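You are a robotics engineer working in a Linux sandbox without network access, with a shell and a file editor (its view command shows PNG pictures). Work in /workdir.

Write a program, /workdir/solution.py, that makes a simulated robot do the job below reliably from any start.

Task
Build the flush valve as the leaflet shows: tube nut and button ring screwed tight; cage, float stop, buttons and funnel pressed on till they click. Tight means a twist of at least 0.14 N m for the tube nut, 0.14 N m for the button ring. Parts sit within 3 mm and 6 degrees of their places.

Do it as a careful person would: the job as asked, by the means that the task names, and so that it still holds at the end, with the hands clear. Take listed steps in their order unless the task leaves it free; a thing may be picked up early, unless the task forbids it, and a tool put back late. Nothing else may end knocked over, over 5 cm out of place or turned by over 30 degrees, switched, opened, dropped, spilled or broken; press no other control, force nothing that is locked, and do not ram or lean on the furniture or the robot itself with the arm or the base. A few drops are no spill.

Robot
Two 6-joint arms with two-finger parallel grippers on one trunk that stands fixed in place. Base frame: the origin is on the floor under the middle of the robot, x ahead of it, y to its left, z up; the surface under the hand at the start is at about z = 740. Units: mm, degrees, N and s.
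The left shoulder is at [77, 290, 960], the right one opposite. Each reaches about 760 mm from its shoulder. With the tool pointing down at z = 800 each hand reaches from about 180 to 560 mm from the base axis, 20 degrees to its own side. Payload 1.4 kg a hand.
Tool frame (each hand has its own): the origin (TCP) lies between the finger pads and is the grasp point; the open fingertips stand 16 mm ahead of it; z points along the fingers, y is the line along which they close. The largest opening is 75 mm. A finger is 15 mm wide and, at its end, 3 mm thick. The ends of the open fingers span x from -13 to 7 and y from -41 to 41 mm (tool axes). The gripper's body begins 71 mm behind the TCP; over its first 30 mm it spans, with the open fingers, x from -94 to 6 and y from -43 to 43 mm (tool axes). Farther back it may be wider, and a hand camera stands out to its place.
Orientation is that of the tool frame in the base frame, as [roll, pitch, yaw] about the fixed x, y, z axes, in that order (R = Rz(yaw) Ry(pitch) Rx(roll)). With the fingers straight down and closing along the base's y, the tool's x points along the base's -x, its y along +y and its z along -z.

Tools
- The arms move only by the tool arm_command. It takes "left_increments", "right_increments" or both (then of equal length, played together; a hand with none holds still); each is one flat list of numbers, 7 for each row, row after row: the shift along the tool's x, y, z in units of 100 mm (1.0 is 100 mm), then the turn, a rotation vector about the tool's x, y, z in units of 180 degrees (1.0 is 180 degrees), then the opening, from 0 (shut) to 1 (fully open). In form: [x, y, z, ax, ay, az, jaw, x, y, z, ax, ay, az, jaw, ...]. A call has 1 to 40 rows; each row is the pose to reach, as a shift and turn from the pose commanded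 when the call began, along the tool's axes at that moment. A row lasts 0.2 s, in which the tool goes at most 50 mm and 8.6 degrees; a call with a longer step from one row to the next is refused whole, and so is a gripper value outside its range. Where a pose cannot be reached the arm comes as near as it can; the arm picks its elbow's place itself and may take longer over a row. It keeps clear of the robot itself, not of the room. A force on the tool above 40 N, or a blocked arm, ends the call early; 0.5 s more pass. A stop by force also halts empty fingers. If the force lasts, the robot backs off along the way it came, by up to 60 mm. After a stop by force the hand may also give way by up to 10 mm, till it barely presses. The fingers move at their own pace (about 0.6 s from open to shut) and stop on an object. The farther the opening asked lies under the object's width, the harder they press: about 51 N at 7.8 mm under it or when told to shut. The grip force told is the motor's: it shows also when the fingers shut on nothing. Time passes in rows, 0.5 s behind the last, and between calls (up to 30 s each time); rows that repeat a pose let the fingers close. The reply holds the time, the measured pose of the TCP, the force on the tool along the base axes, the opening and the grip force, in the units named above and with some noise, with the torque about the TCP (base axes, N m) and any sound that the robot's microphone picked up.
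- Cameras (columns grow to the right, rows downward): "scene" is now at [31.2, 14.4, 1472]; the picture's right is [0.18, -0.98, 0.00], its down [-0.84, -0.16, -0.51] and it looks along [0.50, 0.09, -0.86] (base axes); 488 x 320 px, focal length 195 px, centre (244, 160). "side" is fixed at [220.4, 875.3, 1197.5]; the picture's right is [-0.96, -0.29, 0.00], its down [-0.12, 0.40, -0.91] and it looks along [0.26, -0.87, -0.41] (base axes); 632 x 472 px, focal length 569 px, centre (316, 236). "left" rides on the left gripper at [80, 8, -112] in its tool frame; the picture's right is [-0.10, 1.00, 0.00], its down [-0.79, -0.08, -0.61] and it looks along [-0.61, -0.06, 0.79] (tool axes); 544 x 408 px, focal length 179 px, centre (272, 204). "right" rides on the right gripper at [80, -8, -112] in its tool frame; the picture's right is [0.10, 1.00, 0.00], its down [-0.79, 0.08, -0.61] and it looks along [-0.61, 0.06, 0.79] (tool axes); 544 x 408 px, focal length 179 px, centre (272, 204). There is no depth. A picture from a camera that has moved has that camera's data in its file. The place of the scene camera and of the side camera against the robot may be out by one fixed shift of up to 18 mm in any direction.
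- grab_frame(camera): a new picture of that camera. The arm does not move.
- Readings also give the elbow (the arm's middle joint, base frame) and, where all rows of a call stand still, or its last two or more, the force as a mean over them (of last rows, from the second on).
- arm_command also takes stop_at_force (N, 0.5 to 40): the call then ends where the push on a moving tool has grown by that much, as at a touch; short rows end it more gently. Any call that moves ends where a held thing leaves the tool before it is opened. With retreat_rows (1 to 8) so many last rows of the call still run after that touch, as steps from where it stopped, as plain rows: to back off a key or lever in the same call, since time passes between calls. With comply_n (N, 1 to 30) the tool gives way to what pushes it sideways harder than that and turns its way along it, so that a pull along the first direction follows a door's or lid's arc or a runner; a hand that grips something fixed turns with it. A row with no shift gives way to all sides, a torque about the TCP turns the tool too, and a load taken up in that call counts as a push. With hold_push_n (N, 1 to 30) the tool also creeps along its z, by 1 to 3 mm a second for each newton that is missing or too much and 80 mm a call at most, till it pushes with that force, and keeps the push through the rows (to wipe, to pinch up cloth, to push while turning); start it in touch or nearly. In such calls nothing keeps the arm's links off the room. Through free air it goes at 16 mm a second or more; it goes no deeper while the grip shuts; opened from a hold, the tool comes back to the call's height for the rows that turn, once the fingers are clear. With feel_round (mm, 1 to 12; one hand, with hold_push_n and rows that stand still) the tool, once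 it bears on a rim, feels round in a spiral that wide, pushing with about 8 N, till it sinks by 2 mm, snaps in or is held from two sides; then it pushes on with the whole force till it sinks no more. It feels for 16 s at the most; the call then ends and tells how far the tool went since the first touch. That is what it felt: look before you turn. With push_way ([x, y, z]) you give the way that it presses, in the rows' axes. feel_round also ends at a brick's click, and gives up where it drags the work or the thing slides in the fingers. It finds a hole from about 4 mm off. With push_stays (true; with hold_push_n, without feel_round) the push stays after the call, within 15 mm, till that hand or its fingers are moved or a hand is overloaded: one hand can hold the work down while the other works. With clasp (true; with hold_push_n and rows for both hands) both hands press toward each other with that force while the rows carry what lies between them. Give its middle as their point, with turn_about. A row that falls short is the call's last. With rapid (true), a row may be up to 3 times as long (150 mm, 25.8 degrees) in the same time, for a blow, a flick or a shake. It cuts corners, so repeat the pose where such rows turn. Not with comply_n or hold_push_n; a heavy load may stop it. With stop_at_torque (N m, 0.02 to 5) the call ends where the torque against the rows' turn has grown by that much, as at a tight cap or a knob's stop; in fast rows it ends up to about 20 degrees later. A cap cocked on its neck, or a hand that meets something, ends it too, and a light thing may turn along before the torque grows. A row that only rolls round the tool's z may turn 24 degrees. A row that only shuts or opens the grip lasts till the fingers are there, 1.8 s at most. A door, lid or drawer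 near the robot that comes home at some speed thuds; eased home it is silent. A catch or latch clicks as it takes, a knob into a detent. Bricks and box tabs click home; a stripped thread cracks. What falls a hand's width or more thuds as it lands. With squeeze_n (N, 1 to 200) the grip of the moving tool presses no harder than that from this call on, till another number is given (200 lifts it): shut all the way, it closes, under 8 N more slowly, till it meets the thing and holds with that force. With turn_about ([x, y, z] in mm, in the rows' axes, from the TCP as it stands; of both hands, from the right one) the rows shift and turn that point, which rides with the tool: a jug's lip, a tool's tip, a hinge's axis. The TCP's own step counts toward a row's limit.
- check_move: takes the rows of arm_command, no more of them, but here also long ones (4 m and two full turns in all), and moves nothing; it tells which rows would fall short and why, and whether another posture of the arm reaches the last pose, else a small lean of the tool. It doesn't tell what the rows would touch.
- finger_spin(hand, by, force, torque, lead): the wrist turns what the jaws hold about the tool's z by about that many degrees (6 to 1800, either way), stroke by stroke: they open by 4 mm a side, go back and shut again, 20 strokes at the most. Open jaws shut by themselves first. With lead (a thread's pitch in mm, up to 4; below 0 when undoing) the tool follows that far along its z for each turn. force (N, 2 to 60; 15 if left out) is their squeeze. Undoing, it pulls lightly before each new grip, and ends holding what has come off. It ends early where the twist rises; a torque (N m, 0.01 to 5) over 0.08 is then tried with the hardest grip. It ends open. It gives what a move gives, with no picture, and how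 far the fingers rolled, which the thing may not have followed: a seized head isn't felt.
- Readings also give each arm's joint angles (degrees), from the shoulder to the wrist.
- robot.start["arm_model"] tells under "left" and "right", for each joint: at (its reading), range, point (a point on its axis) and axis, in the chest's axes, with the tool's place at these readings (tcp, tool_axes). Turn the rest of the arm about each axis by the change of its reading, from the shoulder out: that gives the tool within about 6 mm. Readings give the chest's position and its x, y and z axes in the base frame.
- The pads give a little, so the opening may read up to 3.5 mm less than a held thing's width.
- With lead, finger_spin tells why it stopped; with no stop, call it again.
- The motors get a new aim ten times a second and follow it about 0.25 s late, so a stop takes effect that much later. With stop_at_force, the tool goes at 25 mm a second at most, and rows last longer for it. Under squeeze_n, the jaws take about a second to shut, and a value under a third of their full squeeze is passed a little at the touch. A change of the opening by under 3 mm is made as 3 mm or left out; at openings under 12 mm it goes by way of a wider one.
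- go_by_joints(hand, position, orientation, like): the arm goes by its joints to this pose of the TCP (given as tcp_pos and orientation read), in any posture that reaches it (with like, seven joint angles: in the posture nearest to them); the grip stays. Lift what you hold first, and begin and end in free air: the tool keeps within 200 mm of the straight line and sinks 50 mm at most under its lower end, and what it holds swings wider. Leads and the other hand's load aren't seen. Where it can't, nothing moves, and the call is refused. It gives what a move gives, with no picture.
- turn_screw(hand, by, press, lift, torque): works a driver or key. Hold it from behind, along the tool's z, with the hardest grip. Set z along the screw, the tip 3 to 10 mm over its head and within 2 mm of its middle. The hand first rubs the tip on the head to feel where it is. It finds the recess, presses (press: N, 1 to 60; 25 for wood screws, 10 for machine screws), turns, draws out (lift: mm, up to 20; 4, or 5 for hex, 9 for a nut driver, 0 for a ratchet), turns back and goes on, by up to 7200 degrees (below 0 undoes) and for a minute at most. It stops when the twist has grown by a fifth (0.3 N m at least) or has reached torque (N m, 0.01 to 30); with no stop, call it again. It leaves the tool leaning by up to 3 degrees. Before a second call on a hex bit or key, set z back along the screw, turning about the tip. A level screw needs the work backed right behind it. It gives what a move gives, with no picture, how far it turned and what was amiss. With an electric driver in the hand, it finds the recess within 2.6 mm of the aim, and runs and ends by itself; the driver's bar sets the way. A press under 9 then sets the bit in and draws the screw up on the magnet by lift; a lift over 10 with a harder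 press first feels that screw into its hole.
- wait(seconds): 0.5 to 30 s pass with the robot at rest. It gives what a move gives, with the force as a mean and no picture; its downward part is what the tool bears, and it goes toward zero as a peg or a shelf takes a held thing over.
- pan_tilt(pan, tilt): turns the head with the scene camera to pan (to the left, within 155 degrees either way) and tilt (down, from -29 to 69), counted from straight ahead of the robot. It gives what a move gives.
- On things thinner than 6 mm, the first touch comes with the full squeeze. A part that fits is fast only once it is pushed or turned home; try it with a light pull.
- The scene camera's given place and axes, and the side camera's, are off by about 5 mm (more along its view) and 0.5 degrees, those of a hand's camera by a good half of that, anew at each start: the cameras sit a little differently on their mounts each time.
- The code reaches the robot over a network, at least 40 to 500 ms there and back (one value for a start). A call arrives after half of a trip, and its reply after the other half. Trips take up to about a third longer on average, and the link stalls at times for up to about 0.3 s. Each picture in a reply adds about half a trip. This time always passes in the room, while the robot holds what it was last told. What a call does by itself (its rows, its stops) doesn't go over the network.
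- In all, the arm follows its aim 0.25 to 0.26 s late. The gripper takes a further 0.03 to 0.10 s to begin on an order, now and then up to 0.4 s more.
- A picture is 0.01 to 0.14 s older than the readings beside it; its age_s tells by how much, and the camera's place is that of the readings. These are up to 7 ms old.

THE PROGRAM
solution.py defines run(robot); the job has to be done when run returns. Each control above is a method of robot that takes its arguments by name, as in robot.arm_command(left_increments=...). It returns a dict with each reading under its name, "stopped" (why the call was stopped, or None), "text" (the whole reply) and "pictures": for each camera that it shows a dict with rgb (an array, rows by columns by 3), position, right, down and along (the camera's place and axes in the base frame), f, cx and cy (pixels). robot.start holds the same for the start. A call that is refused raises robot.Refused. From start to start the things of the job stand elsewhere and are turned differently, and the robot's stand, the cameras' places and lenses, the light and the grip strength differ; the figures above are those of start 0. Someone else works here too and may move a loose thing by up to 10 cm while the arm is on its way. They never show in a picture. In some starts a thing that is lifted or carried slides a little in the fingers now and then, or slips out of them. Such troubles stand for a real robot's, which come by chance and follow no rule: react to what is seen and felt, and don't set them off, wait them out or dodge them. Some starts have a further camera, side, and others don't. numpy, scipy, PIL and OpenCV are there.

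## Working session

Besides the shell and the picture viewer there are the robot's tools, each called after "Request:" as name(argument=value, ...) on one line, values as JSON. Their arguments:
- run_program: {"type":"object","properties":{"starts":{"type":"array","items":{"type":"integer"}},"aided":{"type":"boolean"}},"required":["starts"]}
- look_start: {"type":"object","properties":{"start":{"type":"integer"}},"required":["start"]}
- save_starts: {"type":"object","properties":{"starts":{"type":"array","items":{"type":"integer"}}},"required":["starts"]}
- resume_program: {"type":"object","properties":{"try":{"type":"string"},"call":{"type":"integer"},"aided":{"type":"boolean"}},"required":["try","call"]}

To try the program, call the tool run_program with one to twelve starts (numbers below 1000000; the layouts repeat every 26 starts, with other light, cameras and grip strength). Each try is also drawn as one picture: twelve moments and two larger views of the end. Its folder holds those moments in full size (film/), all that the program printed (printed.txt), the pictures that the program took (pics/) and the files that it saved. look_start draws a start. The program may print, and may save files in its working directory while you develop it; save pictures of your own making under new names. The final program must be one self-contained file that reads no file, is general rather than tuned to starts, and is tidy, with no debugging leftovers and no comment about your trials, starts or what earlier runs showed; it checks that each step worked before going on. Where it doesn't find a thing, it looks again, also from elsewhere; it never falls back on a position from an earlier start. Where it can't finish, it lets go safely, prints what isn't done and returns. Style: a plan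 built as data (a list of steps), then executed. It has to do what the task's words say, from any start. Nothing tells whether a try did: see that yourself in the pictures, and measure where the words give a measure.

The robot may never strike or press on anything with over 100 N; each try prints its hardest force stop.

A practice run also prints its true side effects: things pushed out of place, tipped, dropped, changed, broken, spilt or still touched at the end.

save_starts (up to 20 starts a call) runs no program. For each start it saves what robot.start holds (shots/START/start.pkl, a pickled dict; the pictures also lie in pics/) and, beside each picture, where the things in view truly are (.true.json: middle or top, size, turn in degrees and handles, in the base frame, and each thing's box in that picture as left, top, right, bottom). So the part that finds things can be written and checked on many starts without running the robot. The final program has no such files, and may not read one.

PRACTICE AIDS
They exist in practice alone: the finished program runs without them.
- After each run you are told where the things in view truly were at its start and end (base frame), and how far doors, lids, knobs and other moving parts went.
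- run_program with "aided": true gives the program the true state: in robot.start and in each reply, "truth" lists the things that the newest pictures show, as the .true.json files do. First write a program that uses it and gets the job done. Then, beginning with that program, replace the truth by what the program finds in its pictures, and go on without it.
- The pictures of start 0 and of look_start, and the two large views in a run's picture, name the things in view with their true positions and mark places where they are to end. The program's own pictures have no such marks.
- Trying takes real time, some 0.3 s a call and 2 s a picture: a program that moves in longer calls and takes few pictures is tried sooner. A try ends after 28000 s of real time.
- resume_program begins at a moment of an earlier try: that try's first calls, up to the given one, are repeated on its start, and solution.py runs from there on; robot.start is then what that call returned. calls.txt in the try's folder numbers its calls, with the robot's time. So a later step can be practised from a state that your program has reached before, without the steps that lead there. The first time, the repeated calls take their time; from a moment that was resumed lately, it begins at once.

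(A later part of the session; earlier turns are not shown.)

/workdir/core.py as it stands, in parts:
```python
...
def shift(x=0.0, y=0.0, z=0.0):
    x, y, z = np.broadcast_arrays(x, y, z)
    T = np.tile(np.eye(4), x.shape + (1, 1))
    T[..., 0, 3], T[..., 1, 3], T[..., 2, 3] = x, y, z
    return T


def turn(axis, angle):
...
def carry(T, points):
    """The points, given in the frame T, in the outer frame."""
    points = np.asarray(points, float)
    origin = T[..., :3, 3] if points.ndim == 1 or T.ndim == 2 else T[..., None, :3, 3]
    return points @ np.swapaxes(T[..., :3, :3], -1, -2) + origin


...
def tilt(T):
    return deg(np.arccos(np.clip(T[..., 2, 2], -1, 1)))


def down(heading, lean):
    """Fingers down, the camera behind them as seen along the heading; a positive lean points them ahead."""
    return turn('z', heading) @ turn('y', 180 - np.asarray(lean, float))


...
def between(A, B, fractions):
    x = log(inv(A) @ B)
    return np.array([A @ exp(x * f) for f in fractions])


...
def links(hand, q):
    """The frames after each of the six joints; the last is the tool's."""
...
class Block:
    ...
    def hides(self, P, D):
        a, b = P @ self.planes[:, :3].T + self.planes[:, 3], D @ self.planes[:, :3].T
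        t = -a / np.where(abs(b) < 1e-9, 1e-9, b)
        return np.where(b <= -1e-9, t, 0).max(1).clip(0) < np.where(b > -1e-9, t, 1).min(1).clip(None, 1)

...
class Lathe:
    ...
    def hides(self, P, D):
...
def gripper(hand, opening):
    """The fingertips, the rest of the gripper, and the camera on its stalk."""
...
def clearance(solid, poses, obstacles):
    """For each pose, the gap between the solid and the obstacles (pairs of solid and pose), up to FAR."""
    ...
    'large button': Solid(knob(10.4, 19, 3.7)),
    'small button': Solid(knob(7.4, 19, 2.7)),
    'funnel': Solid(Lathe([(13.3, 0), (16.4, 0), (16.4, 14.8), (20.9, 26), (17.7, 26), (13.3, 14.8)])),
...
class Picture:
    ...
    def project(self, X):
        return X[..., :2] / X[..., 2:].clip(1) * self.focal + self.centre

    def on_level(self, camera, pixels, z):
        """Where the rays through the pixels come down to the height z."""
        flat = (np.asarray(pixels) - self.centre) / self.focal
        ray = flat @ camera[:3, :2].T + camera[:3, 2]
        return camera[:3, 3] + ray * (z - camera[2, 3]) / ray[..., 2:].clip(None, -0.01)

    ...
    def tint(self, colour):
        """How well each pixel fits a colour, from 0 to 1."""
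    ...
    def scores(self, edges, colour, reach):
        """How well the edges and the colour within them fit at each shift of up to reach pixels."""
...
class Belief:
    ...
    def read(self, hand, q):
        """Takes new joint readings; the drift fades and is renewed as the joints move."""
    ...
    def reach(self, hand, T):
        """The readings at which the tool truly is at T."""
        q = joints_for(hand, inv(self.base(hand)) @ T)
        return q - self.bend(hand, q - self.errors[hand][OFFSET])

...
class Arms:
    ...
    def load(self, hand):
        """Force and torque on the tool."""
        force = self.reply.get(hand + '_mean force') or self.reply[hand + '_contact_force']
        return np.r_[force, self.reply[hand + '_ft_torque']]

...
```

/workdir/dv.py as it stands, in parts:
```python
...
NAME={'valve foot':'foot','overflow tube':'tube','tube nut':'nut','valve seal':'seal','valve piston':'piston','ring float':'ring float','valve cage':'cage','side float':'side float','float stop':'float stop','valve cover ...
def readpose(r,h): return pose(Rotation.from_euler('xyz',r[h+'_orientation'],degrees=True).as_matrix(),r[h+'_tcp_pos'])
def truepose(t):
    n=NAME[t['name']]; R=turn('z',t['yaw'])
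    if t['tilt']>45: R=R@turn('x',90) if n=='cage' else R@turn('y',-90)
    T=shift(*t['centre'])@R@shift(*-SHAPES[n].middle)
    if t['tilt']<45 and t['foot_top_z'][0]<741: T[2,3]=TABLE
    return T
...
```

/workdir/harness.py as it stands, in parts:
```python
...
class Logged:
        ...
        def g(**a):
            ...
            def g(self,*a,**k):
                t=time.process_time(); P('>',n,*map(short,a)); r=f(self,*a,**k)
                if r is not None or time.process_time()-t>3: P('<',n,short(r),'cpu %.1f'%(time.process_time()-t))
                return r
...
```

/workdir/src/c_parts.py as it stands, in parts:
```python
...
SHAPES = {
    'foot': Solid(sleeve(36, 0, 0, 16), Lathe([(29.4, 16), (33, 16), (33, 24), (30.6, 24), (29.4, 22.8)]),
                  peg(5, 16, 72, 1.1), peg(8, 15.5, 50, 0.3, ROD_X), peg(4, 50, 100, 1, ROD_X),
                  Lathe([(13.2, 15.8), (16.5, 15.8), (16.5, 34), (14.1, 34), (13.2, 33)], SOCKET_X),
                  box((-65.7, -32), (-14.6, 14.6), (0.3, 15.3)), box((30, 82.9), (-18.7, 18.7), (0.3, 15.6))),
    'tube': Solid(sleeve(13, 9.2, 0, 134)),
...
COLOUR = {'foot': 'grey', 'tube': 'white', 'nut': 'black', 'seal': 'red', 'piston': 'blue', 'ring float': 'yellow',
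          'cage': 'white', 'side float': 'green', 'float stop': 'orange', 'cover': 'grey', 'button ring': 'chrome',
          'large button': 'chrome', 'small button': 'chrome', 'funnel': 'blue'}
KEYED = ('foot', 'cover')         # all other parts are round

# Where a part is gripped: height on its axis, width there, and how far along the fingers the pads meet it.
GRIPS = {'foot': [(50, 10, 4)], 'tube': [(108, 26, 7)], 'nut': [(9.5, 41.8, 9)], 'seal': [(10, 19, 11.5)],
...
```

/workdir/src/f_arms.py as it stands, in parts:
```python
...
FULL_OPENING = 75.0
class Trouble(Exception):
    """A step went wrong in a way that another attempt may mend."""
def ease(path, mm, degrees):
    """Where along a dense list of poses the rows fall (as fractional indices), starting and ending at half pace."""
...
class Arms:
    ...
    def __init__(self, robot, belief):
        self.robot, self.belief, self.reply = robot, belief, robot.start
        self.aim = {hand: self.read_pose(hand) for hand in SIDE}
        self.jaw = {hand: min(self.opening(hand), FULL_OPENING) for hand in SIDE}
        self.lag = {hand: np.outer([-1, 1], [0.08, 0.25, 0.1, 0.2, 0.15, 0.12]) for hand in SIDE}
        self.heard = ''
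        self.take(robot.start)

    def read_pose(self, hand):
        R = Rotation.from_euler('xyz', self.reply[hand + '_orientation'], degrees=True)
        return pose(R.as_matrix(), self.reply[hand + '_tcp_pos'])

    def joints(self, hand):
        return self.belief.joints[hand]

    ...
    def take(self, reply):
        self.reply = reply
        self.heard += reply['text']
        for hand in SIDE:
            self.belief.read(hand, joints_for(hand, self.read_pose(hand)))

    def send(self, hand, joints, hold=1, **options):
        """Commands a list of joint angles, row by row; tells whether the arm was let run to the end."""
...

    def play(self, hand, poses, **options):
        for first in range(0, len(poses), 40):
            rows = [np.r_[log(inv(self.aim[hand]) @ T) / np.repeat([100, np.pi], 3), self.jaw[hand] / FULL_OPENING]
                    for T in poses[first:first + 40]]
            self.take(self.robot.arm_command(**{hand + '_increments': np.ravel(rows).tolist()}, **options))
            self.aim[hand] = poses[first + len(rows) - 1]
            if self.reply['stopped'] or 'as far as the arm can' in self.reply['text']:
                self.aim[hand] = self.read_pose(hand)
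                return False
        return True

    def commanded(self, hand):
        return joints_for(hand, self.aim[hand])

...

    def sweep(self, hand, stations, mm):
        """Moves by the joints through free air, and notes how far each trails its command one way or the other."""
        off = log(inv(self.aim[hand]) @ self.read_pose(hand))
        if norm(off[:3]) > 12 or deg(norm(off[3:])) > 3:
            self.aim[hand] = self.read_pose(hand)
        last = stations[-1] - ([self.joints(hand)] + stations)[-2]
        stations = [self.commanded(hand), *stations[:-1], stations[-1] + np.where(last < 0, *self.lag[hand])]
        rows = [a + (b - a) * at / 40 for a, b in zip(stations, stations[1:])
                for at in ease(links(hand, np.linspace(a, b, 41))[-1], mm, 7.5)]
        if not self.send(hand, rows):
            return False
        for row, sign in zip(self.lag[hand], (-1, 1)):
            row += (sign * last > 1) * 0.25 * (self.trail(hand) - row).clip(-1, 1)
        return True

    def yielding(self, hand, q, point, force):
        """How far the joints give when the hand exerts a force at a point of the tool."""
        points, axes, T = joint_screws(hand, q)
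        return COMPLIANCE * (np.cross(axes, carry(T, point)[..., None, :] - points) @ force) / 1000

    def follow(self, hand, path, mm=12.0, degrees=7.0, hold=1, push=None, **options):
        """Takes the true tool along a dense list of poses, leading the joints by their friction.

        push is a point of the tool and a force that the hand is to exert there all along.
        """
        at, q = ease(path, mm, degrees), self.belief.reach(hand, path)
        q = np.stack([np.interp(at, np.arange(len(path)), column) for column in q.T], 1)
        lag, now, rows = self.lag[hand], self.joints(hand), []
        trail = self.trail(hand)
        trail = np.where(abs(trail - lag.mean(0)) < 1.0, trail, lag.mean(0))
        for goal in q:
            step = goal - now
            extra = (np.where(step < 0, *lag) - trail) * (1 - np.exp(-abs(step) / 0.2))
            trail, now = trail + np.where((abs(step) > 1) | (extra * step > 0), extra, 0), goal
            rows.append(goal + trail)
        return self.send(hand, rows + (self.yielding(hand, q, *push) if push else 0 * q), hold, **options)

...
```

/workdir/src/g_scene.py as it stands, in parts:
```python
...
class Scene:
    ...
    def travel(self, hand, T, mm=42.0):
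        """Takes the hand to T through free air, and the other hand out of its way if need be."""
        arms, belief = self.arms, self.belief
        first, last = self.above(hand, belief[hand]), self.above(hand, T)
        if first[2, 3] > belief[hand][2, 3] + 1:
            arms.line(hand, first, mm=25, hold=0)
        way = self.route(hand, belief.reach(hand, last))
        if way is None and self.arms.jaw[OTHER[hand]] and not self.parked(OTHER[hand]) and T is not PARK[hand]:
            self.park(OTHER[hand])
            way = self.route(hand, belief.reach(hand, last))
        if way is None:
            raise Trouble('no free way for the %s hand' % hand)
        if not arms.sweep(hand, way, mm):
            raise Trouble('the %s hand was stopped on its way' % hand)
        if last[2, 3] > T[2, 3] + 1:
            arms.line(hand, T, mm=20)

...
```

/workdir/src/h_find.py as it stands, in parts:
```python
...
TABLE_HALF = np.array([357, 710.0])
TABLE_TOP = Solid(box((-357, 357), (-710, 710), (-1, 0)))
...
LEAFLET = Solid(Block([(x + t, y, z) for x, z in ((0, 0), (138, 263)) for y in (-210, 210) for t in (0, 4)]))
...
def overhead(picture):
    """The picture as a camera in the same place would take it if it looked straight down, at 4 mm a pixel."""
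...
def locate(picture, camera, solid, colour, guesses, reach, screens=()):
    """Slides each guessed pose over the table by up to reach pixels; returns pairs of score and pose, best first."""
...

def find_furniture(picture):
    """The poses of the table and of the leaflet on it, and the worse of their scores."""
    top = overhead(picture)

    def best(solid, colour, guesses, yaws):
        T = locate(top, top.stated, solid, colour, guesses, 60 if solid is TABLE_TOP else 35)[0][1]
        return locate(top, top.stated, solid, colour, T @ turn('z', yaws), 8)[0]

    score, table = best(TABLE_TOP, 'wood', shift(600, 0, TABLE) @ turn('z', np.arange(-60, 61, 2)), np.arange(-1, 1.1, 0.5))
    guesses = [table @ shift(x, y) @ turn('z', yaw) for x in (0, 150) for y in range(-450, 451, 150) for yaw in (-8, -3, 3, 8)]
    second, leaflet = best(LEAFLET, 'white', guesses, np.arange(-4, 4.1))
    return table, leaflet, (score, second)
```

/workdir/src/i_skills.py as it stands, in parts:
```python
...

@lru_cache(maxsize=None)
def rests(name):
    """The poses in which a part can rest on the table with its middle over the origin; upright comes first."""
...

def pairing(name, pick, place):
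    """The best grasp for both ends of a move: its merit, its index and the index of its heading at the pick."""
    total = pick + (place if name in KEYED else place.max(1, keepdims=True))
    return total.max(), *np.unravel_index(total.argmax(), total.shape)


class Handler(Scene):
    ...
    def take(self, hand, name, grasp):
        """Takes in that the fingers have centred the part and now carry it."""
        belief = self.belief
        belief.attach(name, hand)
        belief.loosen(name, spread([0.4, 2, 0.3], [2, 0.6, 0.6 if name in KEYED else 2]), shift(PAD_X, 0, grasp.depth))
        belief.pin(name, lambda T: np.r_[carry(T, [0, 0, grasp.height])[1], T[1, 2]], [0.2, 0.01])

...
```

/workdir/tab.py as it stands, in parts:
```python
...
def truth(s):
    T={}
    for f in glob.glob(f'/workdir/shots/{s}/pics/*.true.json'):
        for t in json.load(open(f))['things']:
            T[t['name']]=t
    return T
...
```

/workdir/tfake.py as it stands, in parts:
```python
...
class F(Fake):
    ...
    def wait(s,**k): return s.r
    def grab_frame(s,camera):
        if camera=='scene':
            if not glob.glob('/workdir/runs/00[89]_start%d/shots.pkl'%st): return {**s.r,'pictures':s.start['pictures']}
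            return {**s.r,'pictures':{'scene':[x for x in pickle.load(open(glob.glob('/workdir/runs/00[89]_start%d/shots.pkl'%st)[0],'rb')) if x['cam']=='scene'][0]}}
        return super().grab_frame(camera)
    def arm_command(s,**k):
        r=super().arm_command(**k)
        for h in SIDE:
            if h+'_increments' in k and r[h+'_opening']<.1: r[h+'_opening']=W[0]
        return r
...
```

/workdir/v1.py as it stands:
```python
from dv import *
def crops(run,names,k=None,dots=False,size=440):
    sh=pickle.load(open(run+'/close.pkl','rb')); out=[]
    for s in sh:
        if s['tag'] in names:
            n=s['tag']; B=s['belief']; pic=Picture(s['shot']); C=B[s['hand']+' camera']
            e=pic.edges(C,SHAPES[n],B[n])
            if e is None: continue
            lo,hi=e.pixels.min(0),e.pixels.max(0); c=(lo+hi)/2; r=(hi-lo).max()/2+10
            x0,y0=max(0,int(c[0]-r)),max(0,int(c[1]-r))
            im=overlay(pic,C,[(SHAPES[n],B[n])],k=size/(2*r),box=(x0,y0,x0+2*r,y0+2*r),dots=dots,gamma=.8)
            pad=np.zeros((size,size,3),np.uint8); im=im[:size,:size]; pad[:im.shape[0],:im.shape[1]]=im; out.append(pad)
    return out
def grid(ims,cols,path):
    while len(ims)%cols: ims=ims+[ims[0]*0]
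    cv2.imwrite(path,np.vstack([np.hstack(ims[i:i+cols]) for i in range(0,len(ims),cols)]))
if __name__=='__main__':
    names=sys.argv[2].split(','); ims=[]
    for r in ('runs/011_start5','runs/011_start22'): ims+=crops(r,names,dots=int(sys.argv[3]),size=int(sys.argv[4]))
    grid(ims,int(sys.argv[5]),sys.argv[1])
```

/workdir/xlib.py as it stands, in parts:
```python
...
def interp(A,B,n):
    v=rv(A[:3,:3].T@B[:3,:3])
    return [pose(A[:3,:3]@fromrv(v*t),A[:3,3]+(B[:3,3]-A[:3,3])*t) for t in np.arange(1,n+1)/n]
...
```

View /workdir/v/a.png

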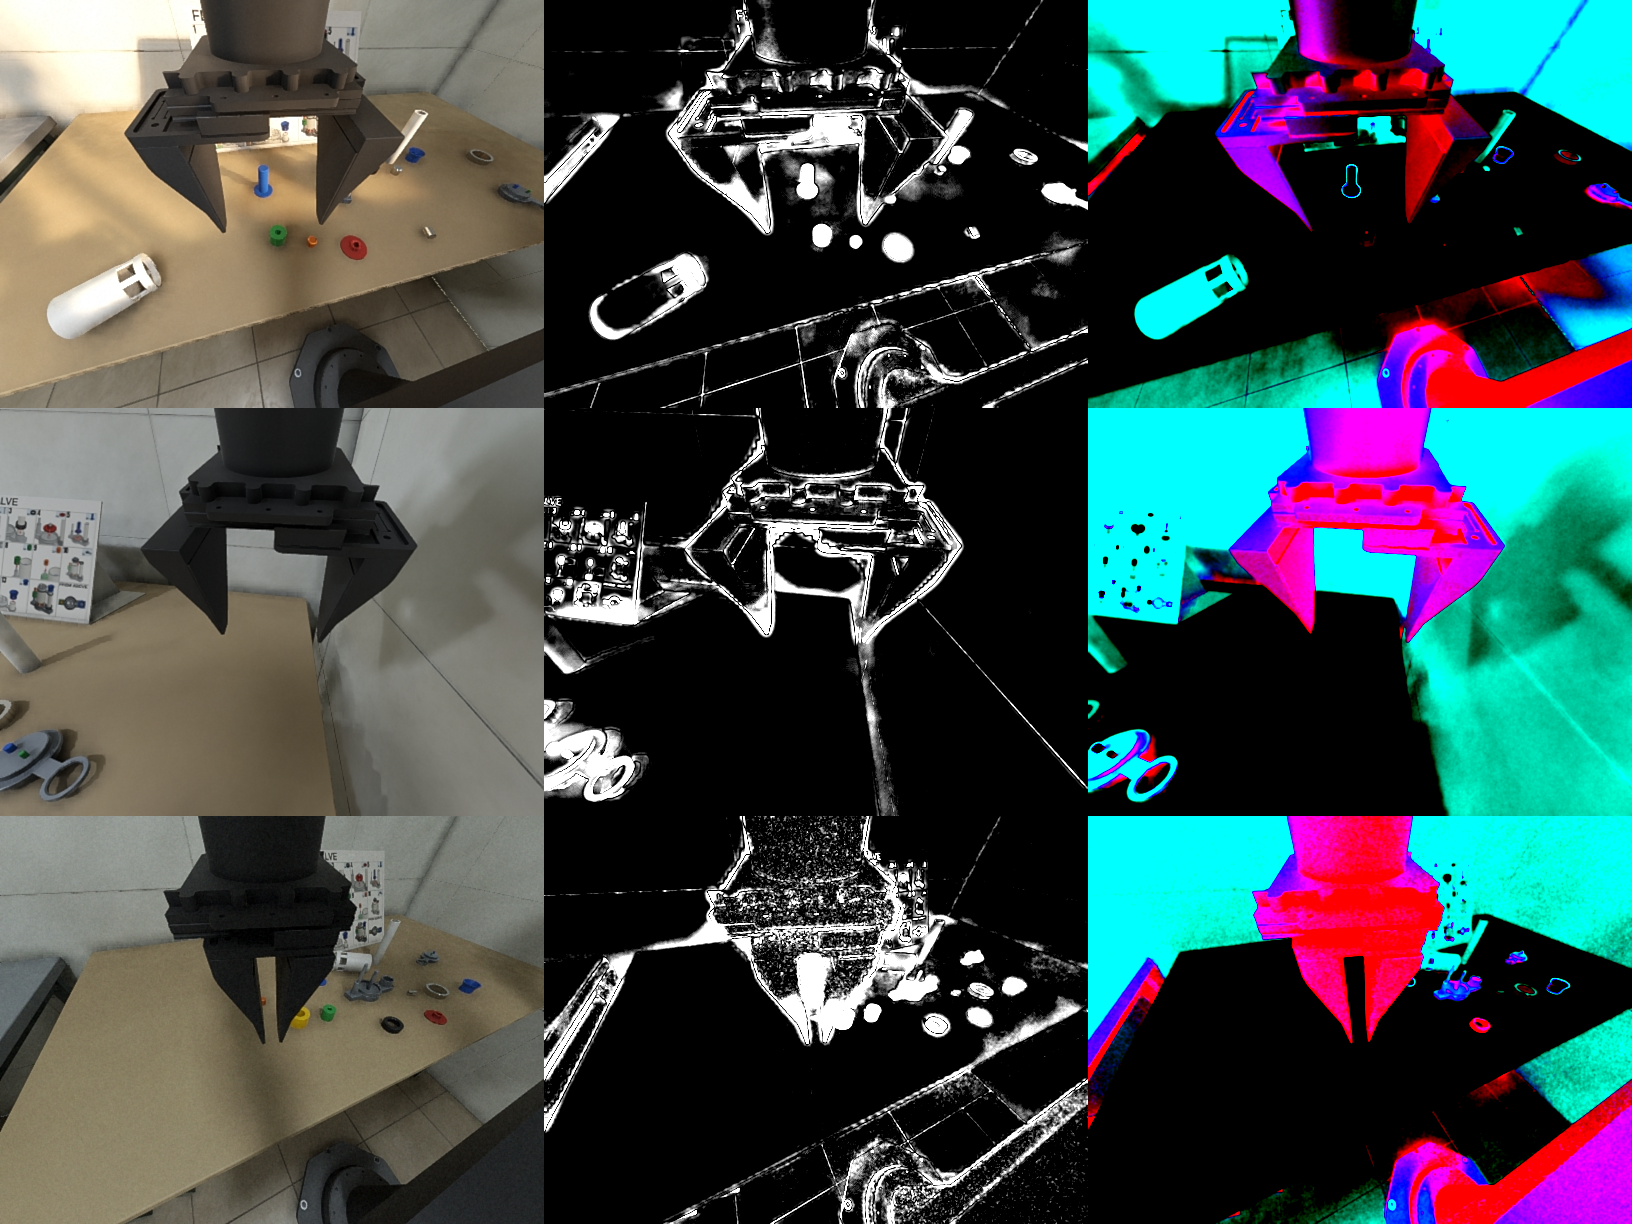

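```bash
cd /workdir && cat > t12.py <<'E'
from harness import *
from v1 import grid
out=[]
for f in sorted(glob.glob('runs/01[24]_*/ov/*.pkl')):
    d=pickle.load(open(f,'rb')); B=d['after']; n='small button'
    if d['rating'].get(n,0)<.4: continue
    pic=Picture(d['shot']); C=B[d['hand']+' camera']; T=B[n]; eye=carry(inv(T),C[:3,3])-[0,0,9.5]; dist=norm(eye)
    out.append((dist,-eye[2]/dist,f,pic,pic.project(carry(inv(C)@T,[0,0,9.5])),pic.project(carry(inv(C)@T,[0,0,0]))))
out.sort(key=lambda o:o[0]); ims=[]; seen=set()
for dist,c,f,pic,p,m in out:
    key=(f[:16],round(c*4),round(dist/60))
    if key in seen or abs(c)<.2: continue
    seen.add(key); r=int(20*179/dist)
    im=cv2.warpAffine(pic.rgb[...,::-1].astype(np.uint8),np.float32([[100/r,0,100-p[0]*100/r],[0,100/r,100-p[1]*100/r]]),(200,200),flags=cv2.INTER_CUBIC)
    cv2.putText(im,'%s d%d c%.1f'%(f[14:16],dist,c),(2,14),0,.5,(0,255,255),1); ims.append(im)
print(len(ims)); grid(ims[:32],8,'v/a.png')
E
python3 t12.py; ls runs/011_*
```

```text
42
runs/011_start22:
calls.txt
close.pkl
film
film.png
log.txt
pics
printed.txt
solution.py

runs/011_start5:
calls.txt
close.pkl
film
film.png
log.txt
pics
printed.txt
solution.py
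```

View /workdir/v/a.png

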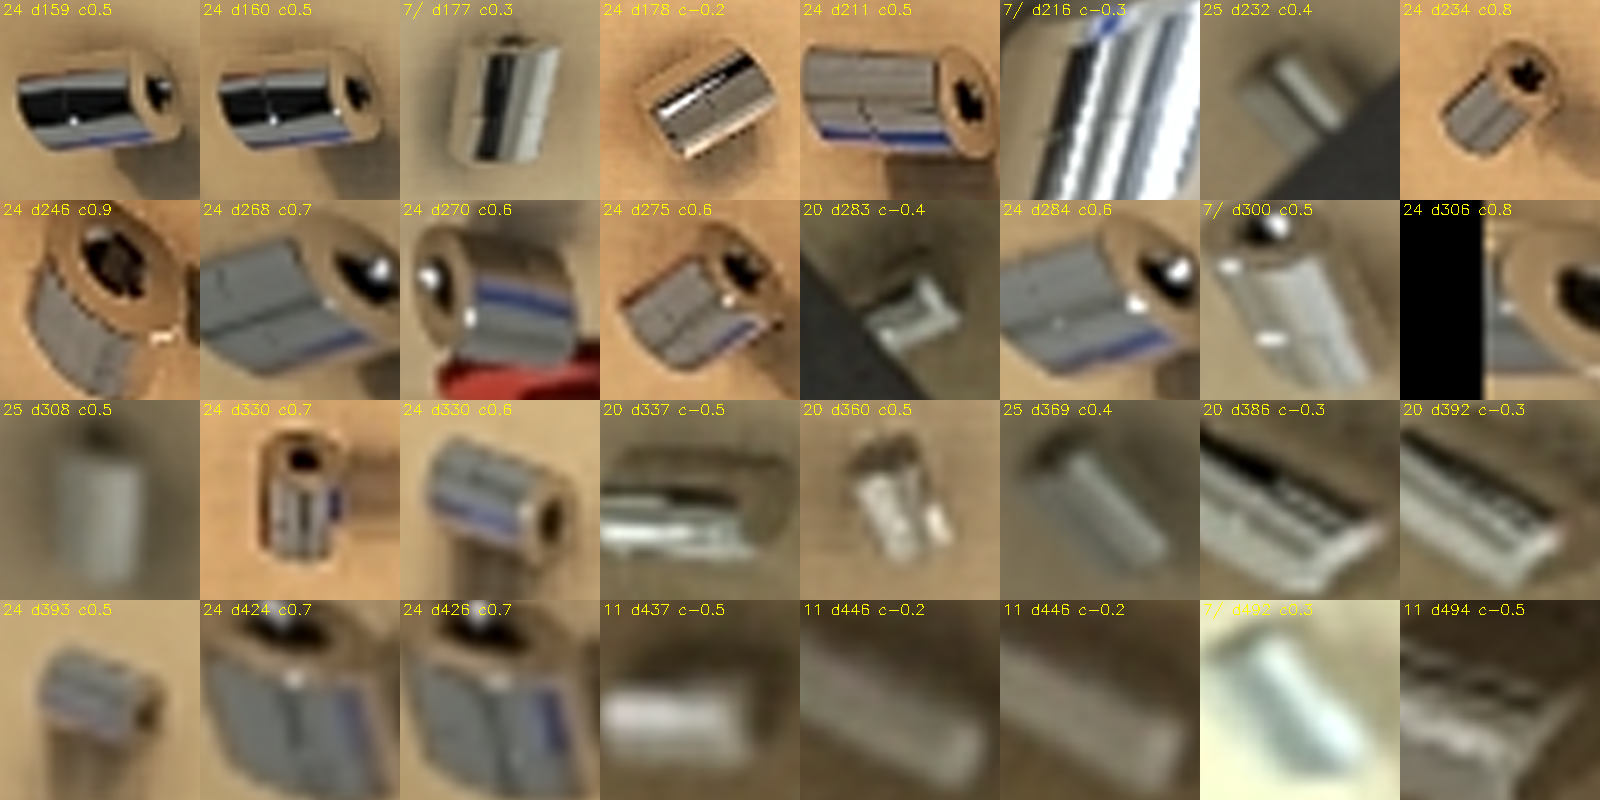

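```bash
cd /workdir && cp -r src /tmp/src_ctx4 && python3 - <<'E'
p='src/c_parts.py'; s=open(p).read()
a=s.index('# Where a part is gripped')
s=s[:a]+'''KNOBS = ('float stop', 'large button', 'small button')

# Where a part is gripped: height on its axis, width there, how far along the fingers the pads meet it,
# and False if that grip serves only to move it over the table.
GRIPS = {'foot': [(50, 10, 4)], 'tube': [(108, 26, 7)], 'nut': [(9.5, 41.8, 9)], 'seal': [(10, 19, 11.5)],
         'piston': [(50, 22, 7)], 'ring float': [(19, 43.8, 7)], 'cage': [(82, 57.8, 4)],
         'side float': [(17, 29.6, 7)], 'float stop': [(10, 15.8, 10), (9, 15.8, 13)],
         'cover': [(18.5, 43.8, 12.5), (10.5, 57.8, 9, False)], 'button ring': [(9.5, 55.8, 10)],
         'large button': [(13, 20.8, 11.5)], 'small button': [(12.5, 14.8, 13)], 'funnel': [(25, 41.8, 7)]}
SQUEEZE = {'seal': 2.5}
LEANS, HEADINGS = np.arange(-180, 180, 5.0), np.arange(-180, 180, 15.0)
PAD_X = 1.5


@dataclass(frozen=True)
class Grasp:
    lean: float
    height: float
    width: float
    depth: float
    mounts: bool = True

    def tool(self, heading):
        """The tool's pose in the part's frame; leaning fingers sit higher, so that their corners reach no lower."""
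        tips = np.array([(x - PAD_X, z - self.depth) for x, z, _ in FINGER[0][:3]])
        dip = (tips @ [np.sin(rad(self.lean)), np.cos(rad(self.lean))]).max() - tips[0, 1]
        raised = self.height + max(dip, 0) * (abs(self.lean) < 55)
        return shift(z=raised) @ down(heading, self.lean) @ shift(-PAD_X, 0, -self.depth)

    @property
    def pads(self):
        """Where in the tool's frame the pads meet the part."""
        return shift(PAD_X, 0, self.depth)

    def opening(self, spare):
        return min(round(self.width + 2 * spare), 75)


@lru_cache(maxsize=None)
def grasps(name):
    """The grasps of a part, and for each of them and each heading whether the open hand is clear of the part."""
    every, clear = [], []
    for grip in GRIPS[name]:
        here = [Grasp(lean, *grip) for lean in LEANS]
        poses = np.array([g.tool(HEADINGS if name in KEYED else HEADINGS[:1]) for g in here])
        tips, *rest = (clearance(solid, poses.reshape(-1, 4, 4), [(SHAPES[name], np.eye(4))]).reshape(len(here), -1)
                       for solid in gripper('left', here[0].opening(4)))
        every += here
        clear += list(np.broadcast_to((tips > 0.3) & (np.min(rest, axis=0) > 3), (len(here), len(HEADINGS))))
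    return every, np.array(clear)


@lru_cache(maxsize=None)
def rests(name):
    """The poses in which a part can rest on the table with its middle over the origin; upright comes first."""
    solid, found = SHAPES[name], [np.eye(4)]
    if name not in KEYED:
        r, z = np.vstack([piece.profile for piece in solid.pieces]).T
        hull = ConvexHull(np.c_[np.r_[r, -r], np.r_[z, z]])
        for (a, b), (nr, nz, _) in zip(hull.points[hull.simplices], hull.equations):
            if nr > -0.01 and nz > -0.99 and norm(b - a) > 11:
                found.append(turn('y', 180 - deg(np.arctan2(nr, nz))))
    return [shift(*-carry(R, solid.middle)[:2], TABLE - carry(R, solid.extremes)[:, 2].min()) @ R for R in found]


def lying(T):
    return 20 < tilt(T) < 160
'''
s=s.replace("# all other parts are round\n\nKNOBS","# all other parts are round\nKNOBS")
open(p,'w').write(s)

p='src/f_arms.py'; s=open(p).read()
s=s.replace("""        self.heard = ''
""","""        self.loaded = dict.fromkeys(SIDE, False)
        self.heard = ''
""")
s=s.replace("""        self.heard += reply['text']
""","""        self.heard += ''.join(line for line in reply['text'].splitlines() if line.startswith('heard'))
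""")
a=s.index('    def play('); b=s.index('    def commanded(')
s=s[:a]+'''    def play(self, hand, poses, may_stop=False, **options):
        for first in range(0, len(poses), 40):
            rows = [np.r_[log(inv(self.aim[hand]) @ T) / np.repeat([100, np.pi], 3), self.jaw[hand] / FULL_OPENING]
                    for T in poses[first:first + 40]]
            self.take(self.robot.arm_command(**{hand + '_increments': np.ravel(rows).tolist()}, **options))
            self.aim[hand] = poses[first + len(rows) - 1]
            if self.reply['stopped'] or 'as far as the arm can' in self.reply['text']:
                self.aim[hand] = self.read_pose(hand)
                if self.reply['stopped'] and not may_stop:
                    raise Trouble(self.reply['stopped'])
                return False
        return True

'''+s[b:]
a=s.index('    def sweep('); b=s.index('    def yielding(')
s=s[:a]+'''    def sweep(self, hand, stations, mm):
        """Moves by the joints through free air, and notes how far each trails its command one way or the other."""
        lag, last = self.lag[hand], stations[-1] - ([self.joints(hand)] + stations)[-2]
        stations = [self.commanded(hand), *stations[:-1], stations[-1] + np.where(last < 0, *lag)]
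        rows = [a + (b - a) * at / 40 for a, b in zip(stations, stations[1:])
                for at in ease(links(hand, np.linspace(a, b, 41))[-1], mm, 7.5)]
        if not self.send(hand, rows):
            raise Trouble('the %s hand falls short on its way' % hand)
        self.loaded[hand] = False
        if abs(self.trail(hand) - lag.mean(0)).max() > 1.5:
            self.aim[hand] = links(hand, self.joints(hand) + np.where(last < 0, *lag))[-1]
        for row, sign in zip(lag, (-1, 1)):
            row += (sign * last > 1) * 0.25 * (self.trail(hand) - row).clip(-1, 1)

'''+s[b:]
a=s.index('    def follow(')
s=s[:a]+'''    def follow(self, hand, path, mm=12.0, degrees=7.0, hold=1, touch=False, **options):
        """Takes the true tool along a dense list of poses, leading the joints by their friction.

        touch tells that the move may end against something, so that the next one begins by taking the load off.
        """
        at, q = ease(path, mm, degrees), self.belief.reach(hand, path)
        q = np.stack([np.interp(at, np.arange(len(path)), column) for column in q.T], 1)
        lag, now, rows = self.lag[hand], self.joints(hand), []
        trail = self.trail(hand).clip(*(np.sort(lag, 0) if self.loaded[hand] else (-3, 3)))
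        for goal in q:
            step = goal - now
            extra = (np.where(step < 0, *lag) - trail) * (1 - np.exp(-abs(step) / 0.2))
            trail, now = trail + np.where((abs(step) > 1) | (extra * step > 0), extra, 0), goal
            rows.append(goal + trail)
        self.loaded[hand] = touch
        return self.send(hand, rows, hold, **options)

    def line(self, hand, T, **options):
        """Takes the true tool straight to T."""
        return self.follow(hand, between(self.belief[hand], T, np.linspace(0, 1, 9)), **options)

    def bear(self, hand, q, point, forces, hold=2, **options):
        """Pushes down at a point of the tool with these forces in turn; at the commands q the hand would just touch."""
        self.loaded[hand] = True
        rows = q + np.reshape(forces, (-1, 1)) * self.yielding(hand, q, point, [0, 0, -1])
        return self.send(hand, rows, hold, **options)

    def grip(self, hand, opening, squeeze=200):
        self.jaw[hand] = float(np.clip(opening, 0, FULL_OPENING))
        self.play(hand, [self.aim[hand]], squeeze_n=squeeze)

    def steady_load(self, hand, count):
        """The mean of so many readings of force and torque."""
        loads = [self.load(hand)]
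        for _ in range(count - 1):
            self.take(self.robot.wait(seconds=0.5))
            loads.append(self.load(hand))
        return np.mean(loads, axis=0)
'''
open(p,'w').write(s)

p='src/g_scene.py'; s=open(p).read()
s=s.replace("""        if not arms.sweep(hand, way, mm):
            raise Trouble('the %s hand was stopped on its way' % hand)
""","""        arms.sweep(hand, way, mm)
""")
open(p,'w').write(s)

s=open('src/h_find.py').read()
s=s[:s.index('def find_furniture')]+'''def find_furniture(picture):
    """The poses of the table and of the leaflet on it, and the worse of their scores."""
    top = overhead(picture)

    def best(solid, colour, guesses, reach, yaws):
        score, T = locate(top, top.stated, solid, colour, guesses, reach)[0]
        for _ in range(2):
            score, T = locate(top, top.stated, solid, colour, T @ turn('z', yaws), 8)[0]
        return score, T

    guesses = shift(600, 0, TABLE) @ turn('z', np.arange(-60, 61, 2))
    score, table = best(TABLE_TOP, 'wood', guesses, 65, np.arange(-1, 1.1, 0.5))
    guesses = [table @ shift(x, y) @ turn('z', yaw) for x in (0, 150) for y in range(-450, 451, 150) for yaw in (-8, -3, 3, 8)]
    second, leaflet = best(LEAFLET, 'white', guesses, 35, np.arange(-4, 4.1))
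    return table, leaflet, min(score, second)


def bare(picture, camera, screens):
    """Where in the picture the screens leave the nearer part of the table in sight."""
    width, height = picture.extent
    P = picture.on_level(camera, np.mgrid[1.5:width:4, 1.5:height:4].T, TABLE)
    points, eye = P.reshape(-1, 3), camera[:3, 3]
    free = norm(points - eye, axis=1) < 650
    for solid, T in screens:
        free[free] = ~solid.hides(carry(inv(T), points[free]), carry(inv(T), eye))
    return cv2.erode(np.kron(free.reshape(P.shape[:2]), np.ones((4, 4))).astype(np.uint8), np.ones((5, 5))) > 0


def patches(mask):
    """The pixels of each patch in a mask."""
    count, labels, stats, _ = cv2.connectedComponentsWithStats(
        cv2.morphologyEx(mask.astype(np.uint8), cv2.MORPH_CLOSE, np.ones((3, 3))))
    return [np.argwhere(labels == k)[:, ::-1] for k in range(1, count) if 15 < stats[k, cv2.CC_STAT_AREA] < 25000]


def sighting(picture, camera, name, patch, screens):
    """The resting pose in which a part best explains a patch of its colour, with its score."""
    solid, best = SHAPES[name], (0, None)

    def silhouette(T):
        return cv2.convexHull(picture.project(carry(inv(camera) @ T, solid.extremes)).astype(np.float32))

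    area = cv2.contourArea(cv2.convexHull(patch.astype(np.int32)))
    for rank, rest in enumerate(rests(name)):
        spot = picture.on_level(camera, patch.mean(0), carry(rest, solid.middle)[2])
        turned = name in KEYED or lying(rest)
        guesses = shift(*spot[:2]) @ turn('z', np.arange(0, 360, 15) if turned else [0]) @ rest
        guesses = [T for T in guesses if 0.25 < area / cv2.contourArea(silhouette(T)) < 3]
        found = locate(picture, camera, solid, COLOUR[name], guesses, int(0.6 * np.sqrt(area)) + 4, screens)
        for _, T in found[:1 + 2 * turned]:
            middle = shift(*carry(T, solid.middle))
            guesses = middle @ turn('z', np.arange(-8, 9, 4) if turned else [0]) @ inv(middle) @ T
            for score, T in locate(picture, camera, solid, COLOUR[name], guesses, 3, screens)[:1]:
                outline = silhouette(T)
                covered = np.mean([cv2.pointPolygonTest(outline, tuple(map(float, pixel)), True) > -2.5
                                   for pixel in patch[::len(patch) // 40 + 1]])
                score *= min(1, 0.2 + covered) * (1 if rank == 0 else 0.93)
                best = max(best, (score, T), key=lambda pair: pair[0])
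    return best
'''
open('src/h_find.py','w').write(s)
s=open('src/i_skills.py').read()
a=s.index('@lru_cache(maxsize=None)\ndef rests'); b=s.index('def pairing')
open('src/i_skills.py','w').write(s[:a]+s[b:])
E
cat > t13.py <<'E'
from harness import *
st=int(sys.argv[1]); sh=pickle.load(open(glob.glob('runs/00[89]_start%d/shots.pkl'%st)[0],'rb'))
tr={NAME[n]:t for n,t in tab.truth(st).items() if n in NAME}
table,leaf,sc=find_furniture(Picture([x for x in sh if x['cam']=='scene'][0])); rows=[]
for x in sh:
    if x['cam']=='scene' or x.get('tag')!='survey': continue
    t0=time.process_time(); pic=Picture(x); C=pic.stated; h=x['cam']; T=readpose(x['read'],h)
    screens=[(s,T) for s in gripper(h,75)[:2]]+[(LEAFLET,leaf)]; free=bare(pic,C,screens)
    for n in SHAPES:
        for patch in patches((pic.tint(COLOUR[n])>.5)&free):
            p=pic.on_level(C,patch.mean(0),TABLE+10)
            if (TABLE_HALF-abs((p[:2]-table[:2,3])@table[:2,:2])).min()<-25: continue
            s,P_=sighting(pic,C,n,patch,screens)
            if s>.3:
                m=carry(P_,SHAPES[n].middle); near=min(tr,key=lambda k:norm(m[:2]-tr[k]['centre'][:2])); d=norm(m[:2]-tr[near]['centre'][:2])
                TT=truepose(tr[n]); ang=deg(np.arccos(np.clip(TT[:3,0 if n in KEYED else 2]@P_[:3,0 if n in KEYED else 2],-1,1)))
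                rows.append((st,id(x),n,float(s),near if d<55 else '-',d,ang,norm(m-C[:3,3]),m))
    print('%.1f'%(time.process_time()-t0),end=' ')
pickle.dump(rows,open('/tmp/det%d.pkl'%st,'wb')); print()
E
python3 -c "import dv"; printf '%s\n' 28 12 17 5 | xargs -P2 -I{} python3 t13.py {}
cat > t14.py <<'E'
from harness import *
rows=sum([pickle.load(open(f,'rb')) for f in glob.glob('/tmp/det*.pkl')],[])
for n in SHAPES:
    R=[r for r in rows if r[2]==n and r[7]<500]
    good=sorted(r[3] for r in R if r[4]==n and (r[6]<25 or n=='small button' and r[6]>155)); wp=sorted([(round(r[3],2),int(r[6])) for r in R if r[4]==n and not(r[6]<25 or n=='small button' and r[6]>155)])[::-1]
    bad=sorted([(round(r[3],2),r[4][:8]) for r in R if r[4]!=n])[::-1]
    print(n,len(good),np.percentile(good,[10,25,50,90]).round(2) if good else '','wrongpose',len(wp),wp[:4],'false',len(bad),bad[:5],[b for b in bad if b[1]=='-'][:2])
E
python3 t14.py
```

```text
5.1 3.9 4.6 4.5 4.9 4.2 3.2 3.9 4.1 4.1 5.7 3.5 
6.4 4.7 7.2 6.7 6.6 5.2 2.4 2.1 5.1 4.6 4.7 6.1 
1.9 3.0 3.8 5.2 5.3 3.1 5.2 6.7 4.8 7.2 5.1 6.1 
5.0 4.1 2.9 4.7 5.6 4.5 3.0 4.1 3.3 5.0 6.8 3.0 
foot 21 [0.4  0.41 0.58 0.75] wrongpose 1 [(0.41, 153)] false 16 [(0.43, 'cover'), (0.39, 'cover'), (0.39, 'cover'), (0.36, 'cover'), (0.36, 'cage')] [(0.33, '-'), (0.31, '-')]
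tube 9 [0.57 0.81 0.89 1.09] wrongpose 2 [(0.76, 90), (0.68, 90)] false 59 [(0.96, 'ring flo'), (0.9, 'ring flo'), (0.73, 'foot'), (0.72, 'funnel'), (0.59, '-')] [(0.59, '-'), (0.59, '-')]
nut 17 [0.79 0.82 0.9  1.05] wrongpose 3 [(0.91, 180), (0.5, 90), (0.4, 90)] false 55 [(1.07, 'large bu'), (0.75, 'button r'), (0.74, 'button r'), (0.73, '-'), (0.69, '-')] [(0.73, '-'), (0.69, '-')]
seal 14 [1.01 1.07 1.13 1.19] wrongpose 2 [(1.24, 180), (1.23, 180)] false 0 [] []
piston 16 [0.86 0.89 1.02 1.11] wrongpose 0 [] false 19 [(0.76, 'funnel'), (0.74, 'funnel'), (0.73, 'funnel'), (0.72, 'tube'), (0.71, 'funnel')] []
ring float 16 [1.06 1.24 1.29 1.36] wrongpose 2 [(1.1, 90), (0.82, 90)] false 1 [(1.02, '-')] [(1.02, '-')]
cage 12 [0.55 0.69 0.79 0.9 ] wrongpose 0 [] false 45 [(0.67, 'large bu'), (0.54, '-'), (0.53, 'piston'), (0.52, 'piston'), (0.52, 'button r')] [(0.54, '-'), (0.48, '-')]
side float 15 [1.2  1.23 1.29 1.38] wrongpose 0 [] false 2 [(1.26, '-'), (1.22, 'ring flo')] [(1.26, '-')]
float stop 14 [1.16 1.24 1.33 1.38] wrongpose 3 [(1.19, 90), (1.18, 90), (1.14, 90)] false 5 [(1.38, 'side flo'), (1.32, '-'), (1.14, '-'), (0.73, 'ring flo'), (0.64, 'ring flo')] [(1.32, '-'), (1.14, '-')]
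cover 16 [0.62 0.63 0.91 1.07] wrongpose 2 [(0.66, 40), (0.44, 35)] false 74 [(0.8, 'button r'), (0.68, 'foot'), (0.63, 'foot'), (0.62, 'foot'), (0.59, 'foot')] [(0.44, '-'), (0.44, '-')]
button ring 26 [0.71 0.83 0.89 1.08] wrongpose 1 [(0.6, 90)] false 215 [(0.94, 'ring flo'), (0.9, 'tube'), (0.86, 'ring flo'), (0.84, 'tube'), (0.81, '-')] [(0.81, '-'), (0.79, '-')]
large button 8 [1.04 1.08 1.11 1.19] wrongpose 0 [] false 132 [(1.21, 'float st'), (1.2, 'float st'), (1.16, 'float st'), (1.13, 'float st'), (1.12, 'float st')] [(0.99, '-'), (0.96, '-')]
small button 18 [0.76 0.78 0.82 0.95] wrongpose 3 [(0.84, 90), (0.83, 90), (0.66, 48)] false 107 [(1.33, 'float st'), (1.33, 'float st'), (1.33, 'float st'), (1.33, 'float st'), (1.31, 'float st')] [(1.16, '-'), (1.12, '-')]
funnel 20 [0.81 0.93 1.03 1.16] wrongpose 0 [] false 17 [(0.82, 'piston'), (0.69, 'piston'), (0.64, 'piston'), (0.63, 'piston'), (0.58, 'piston')] []
```

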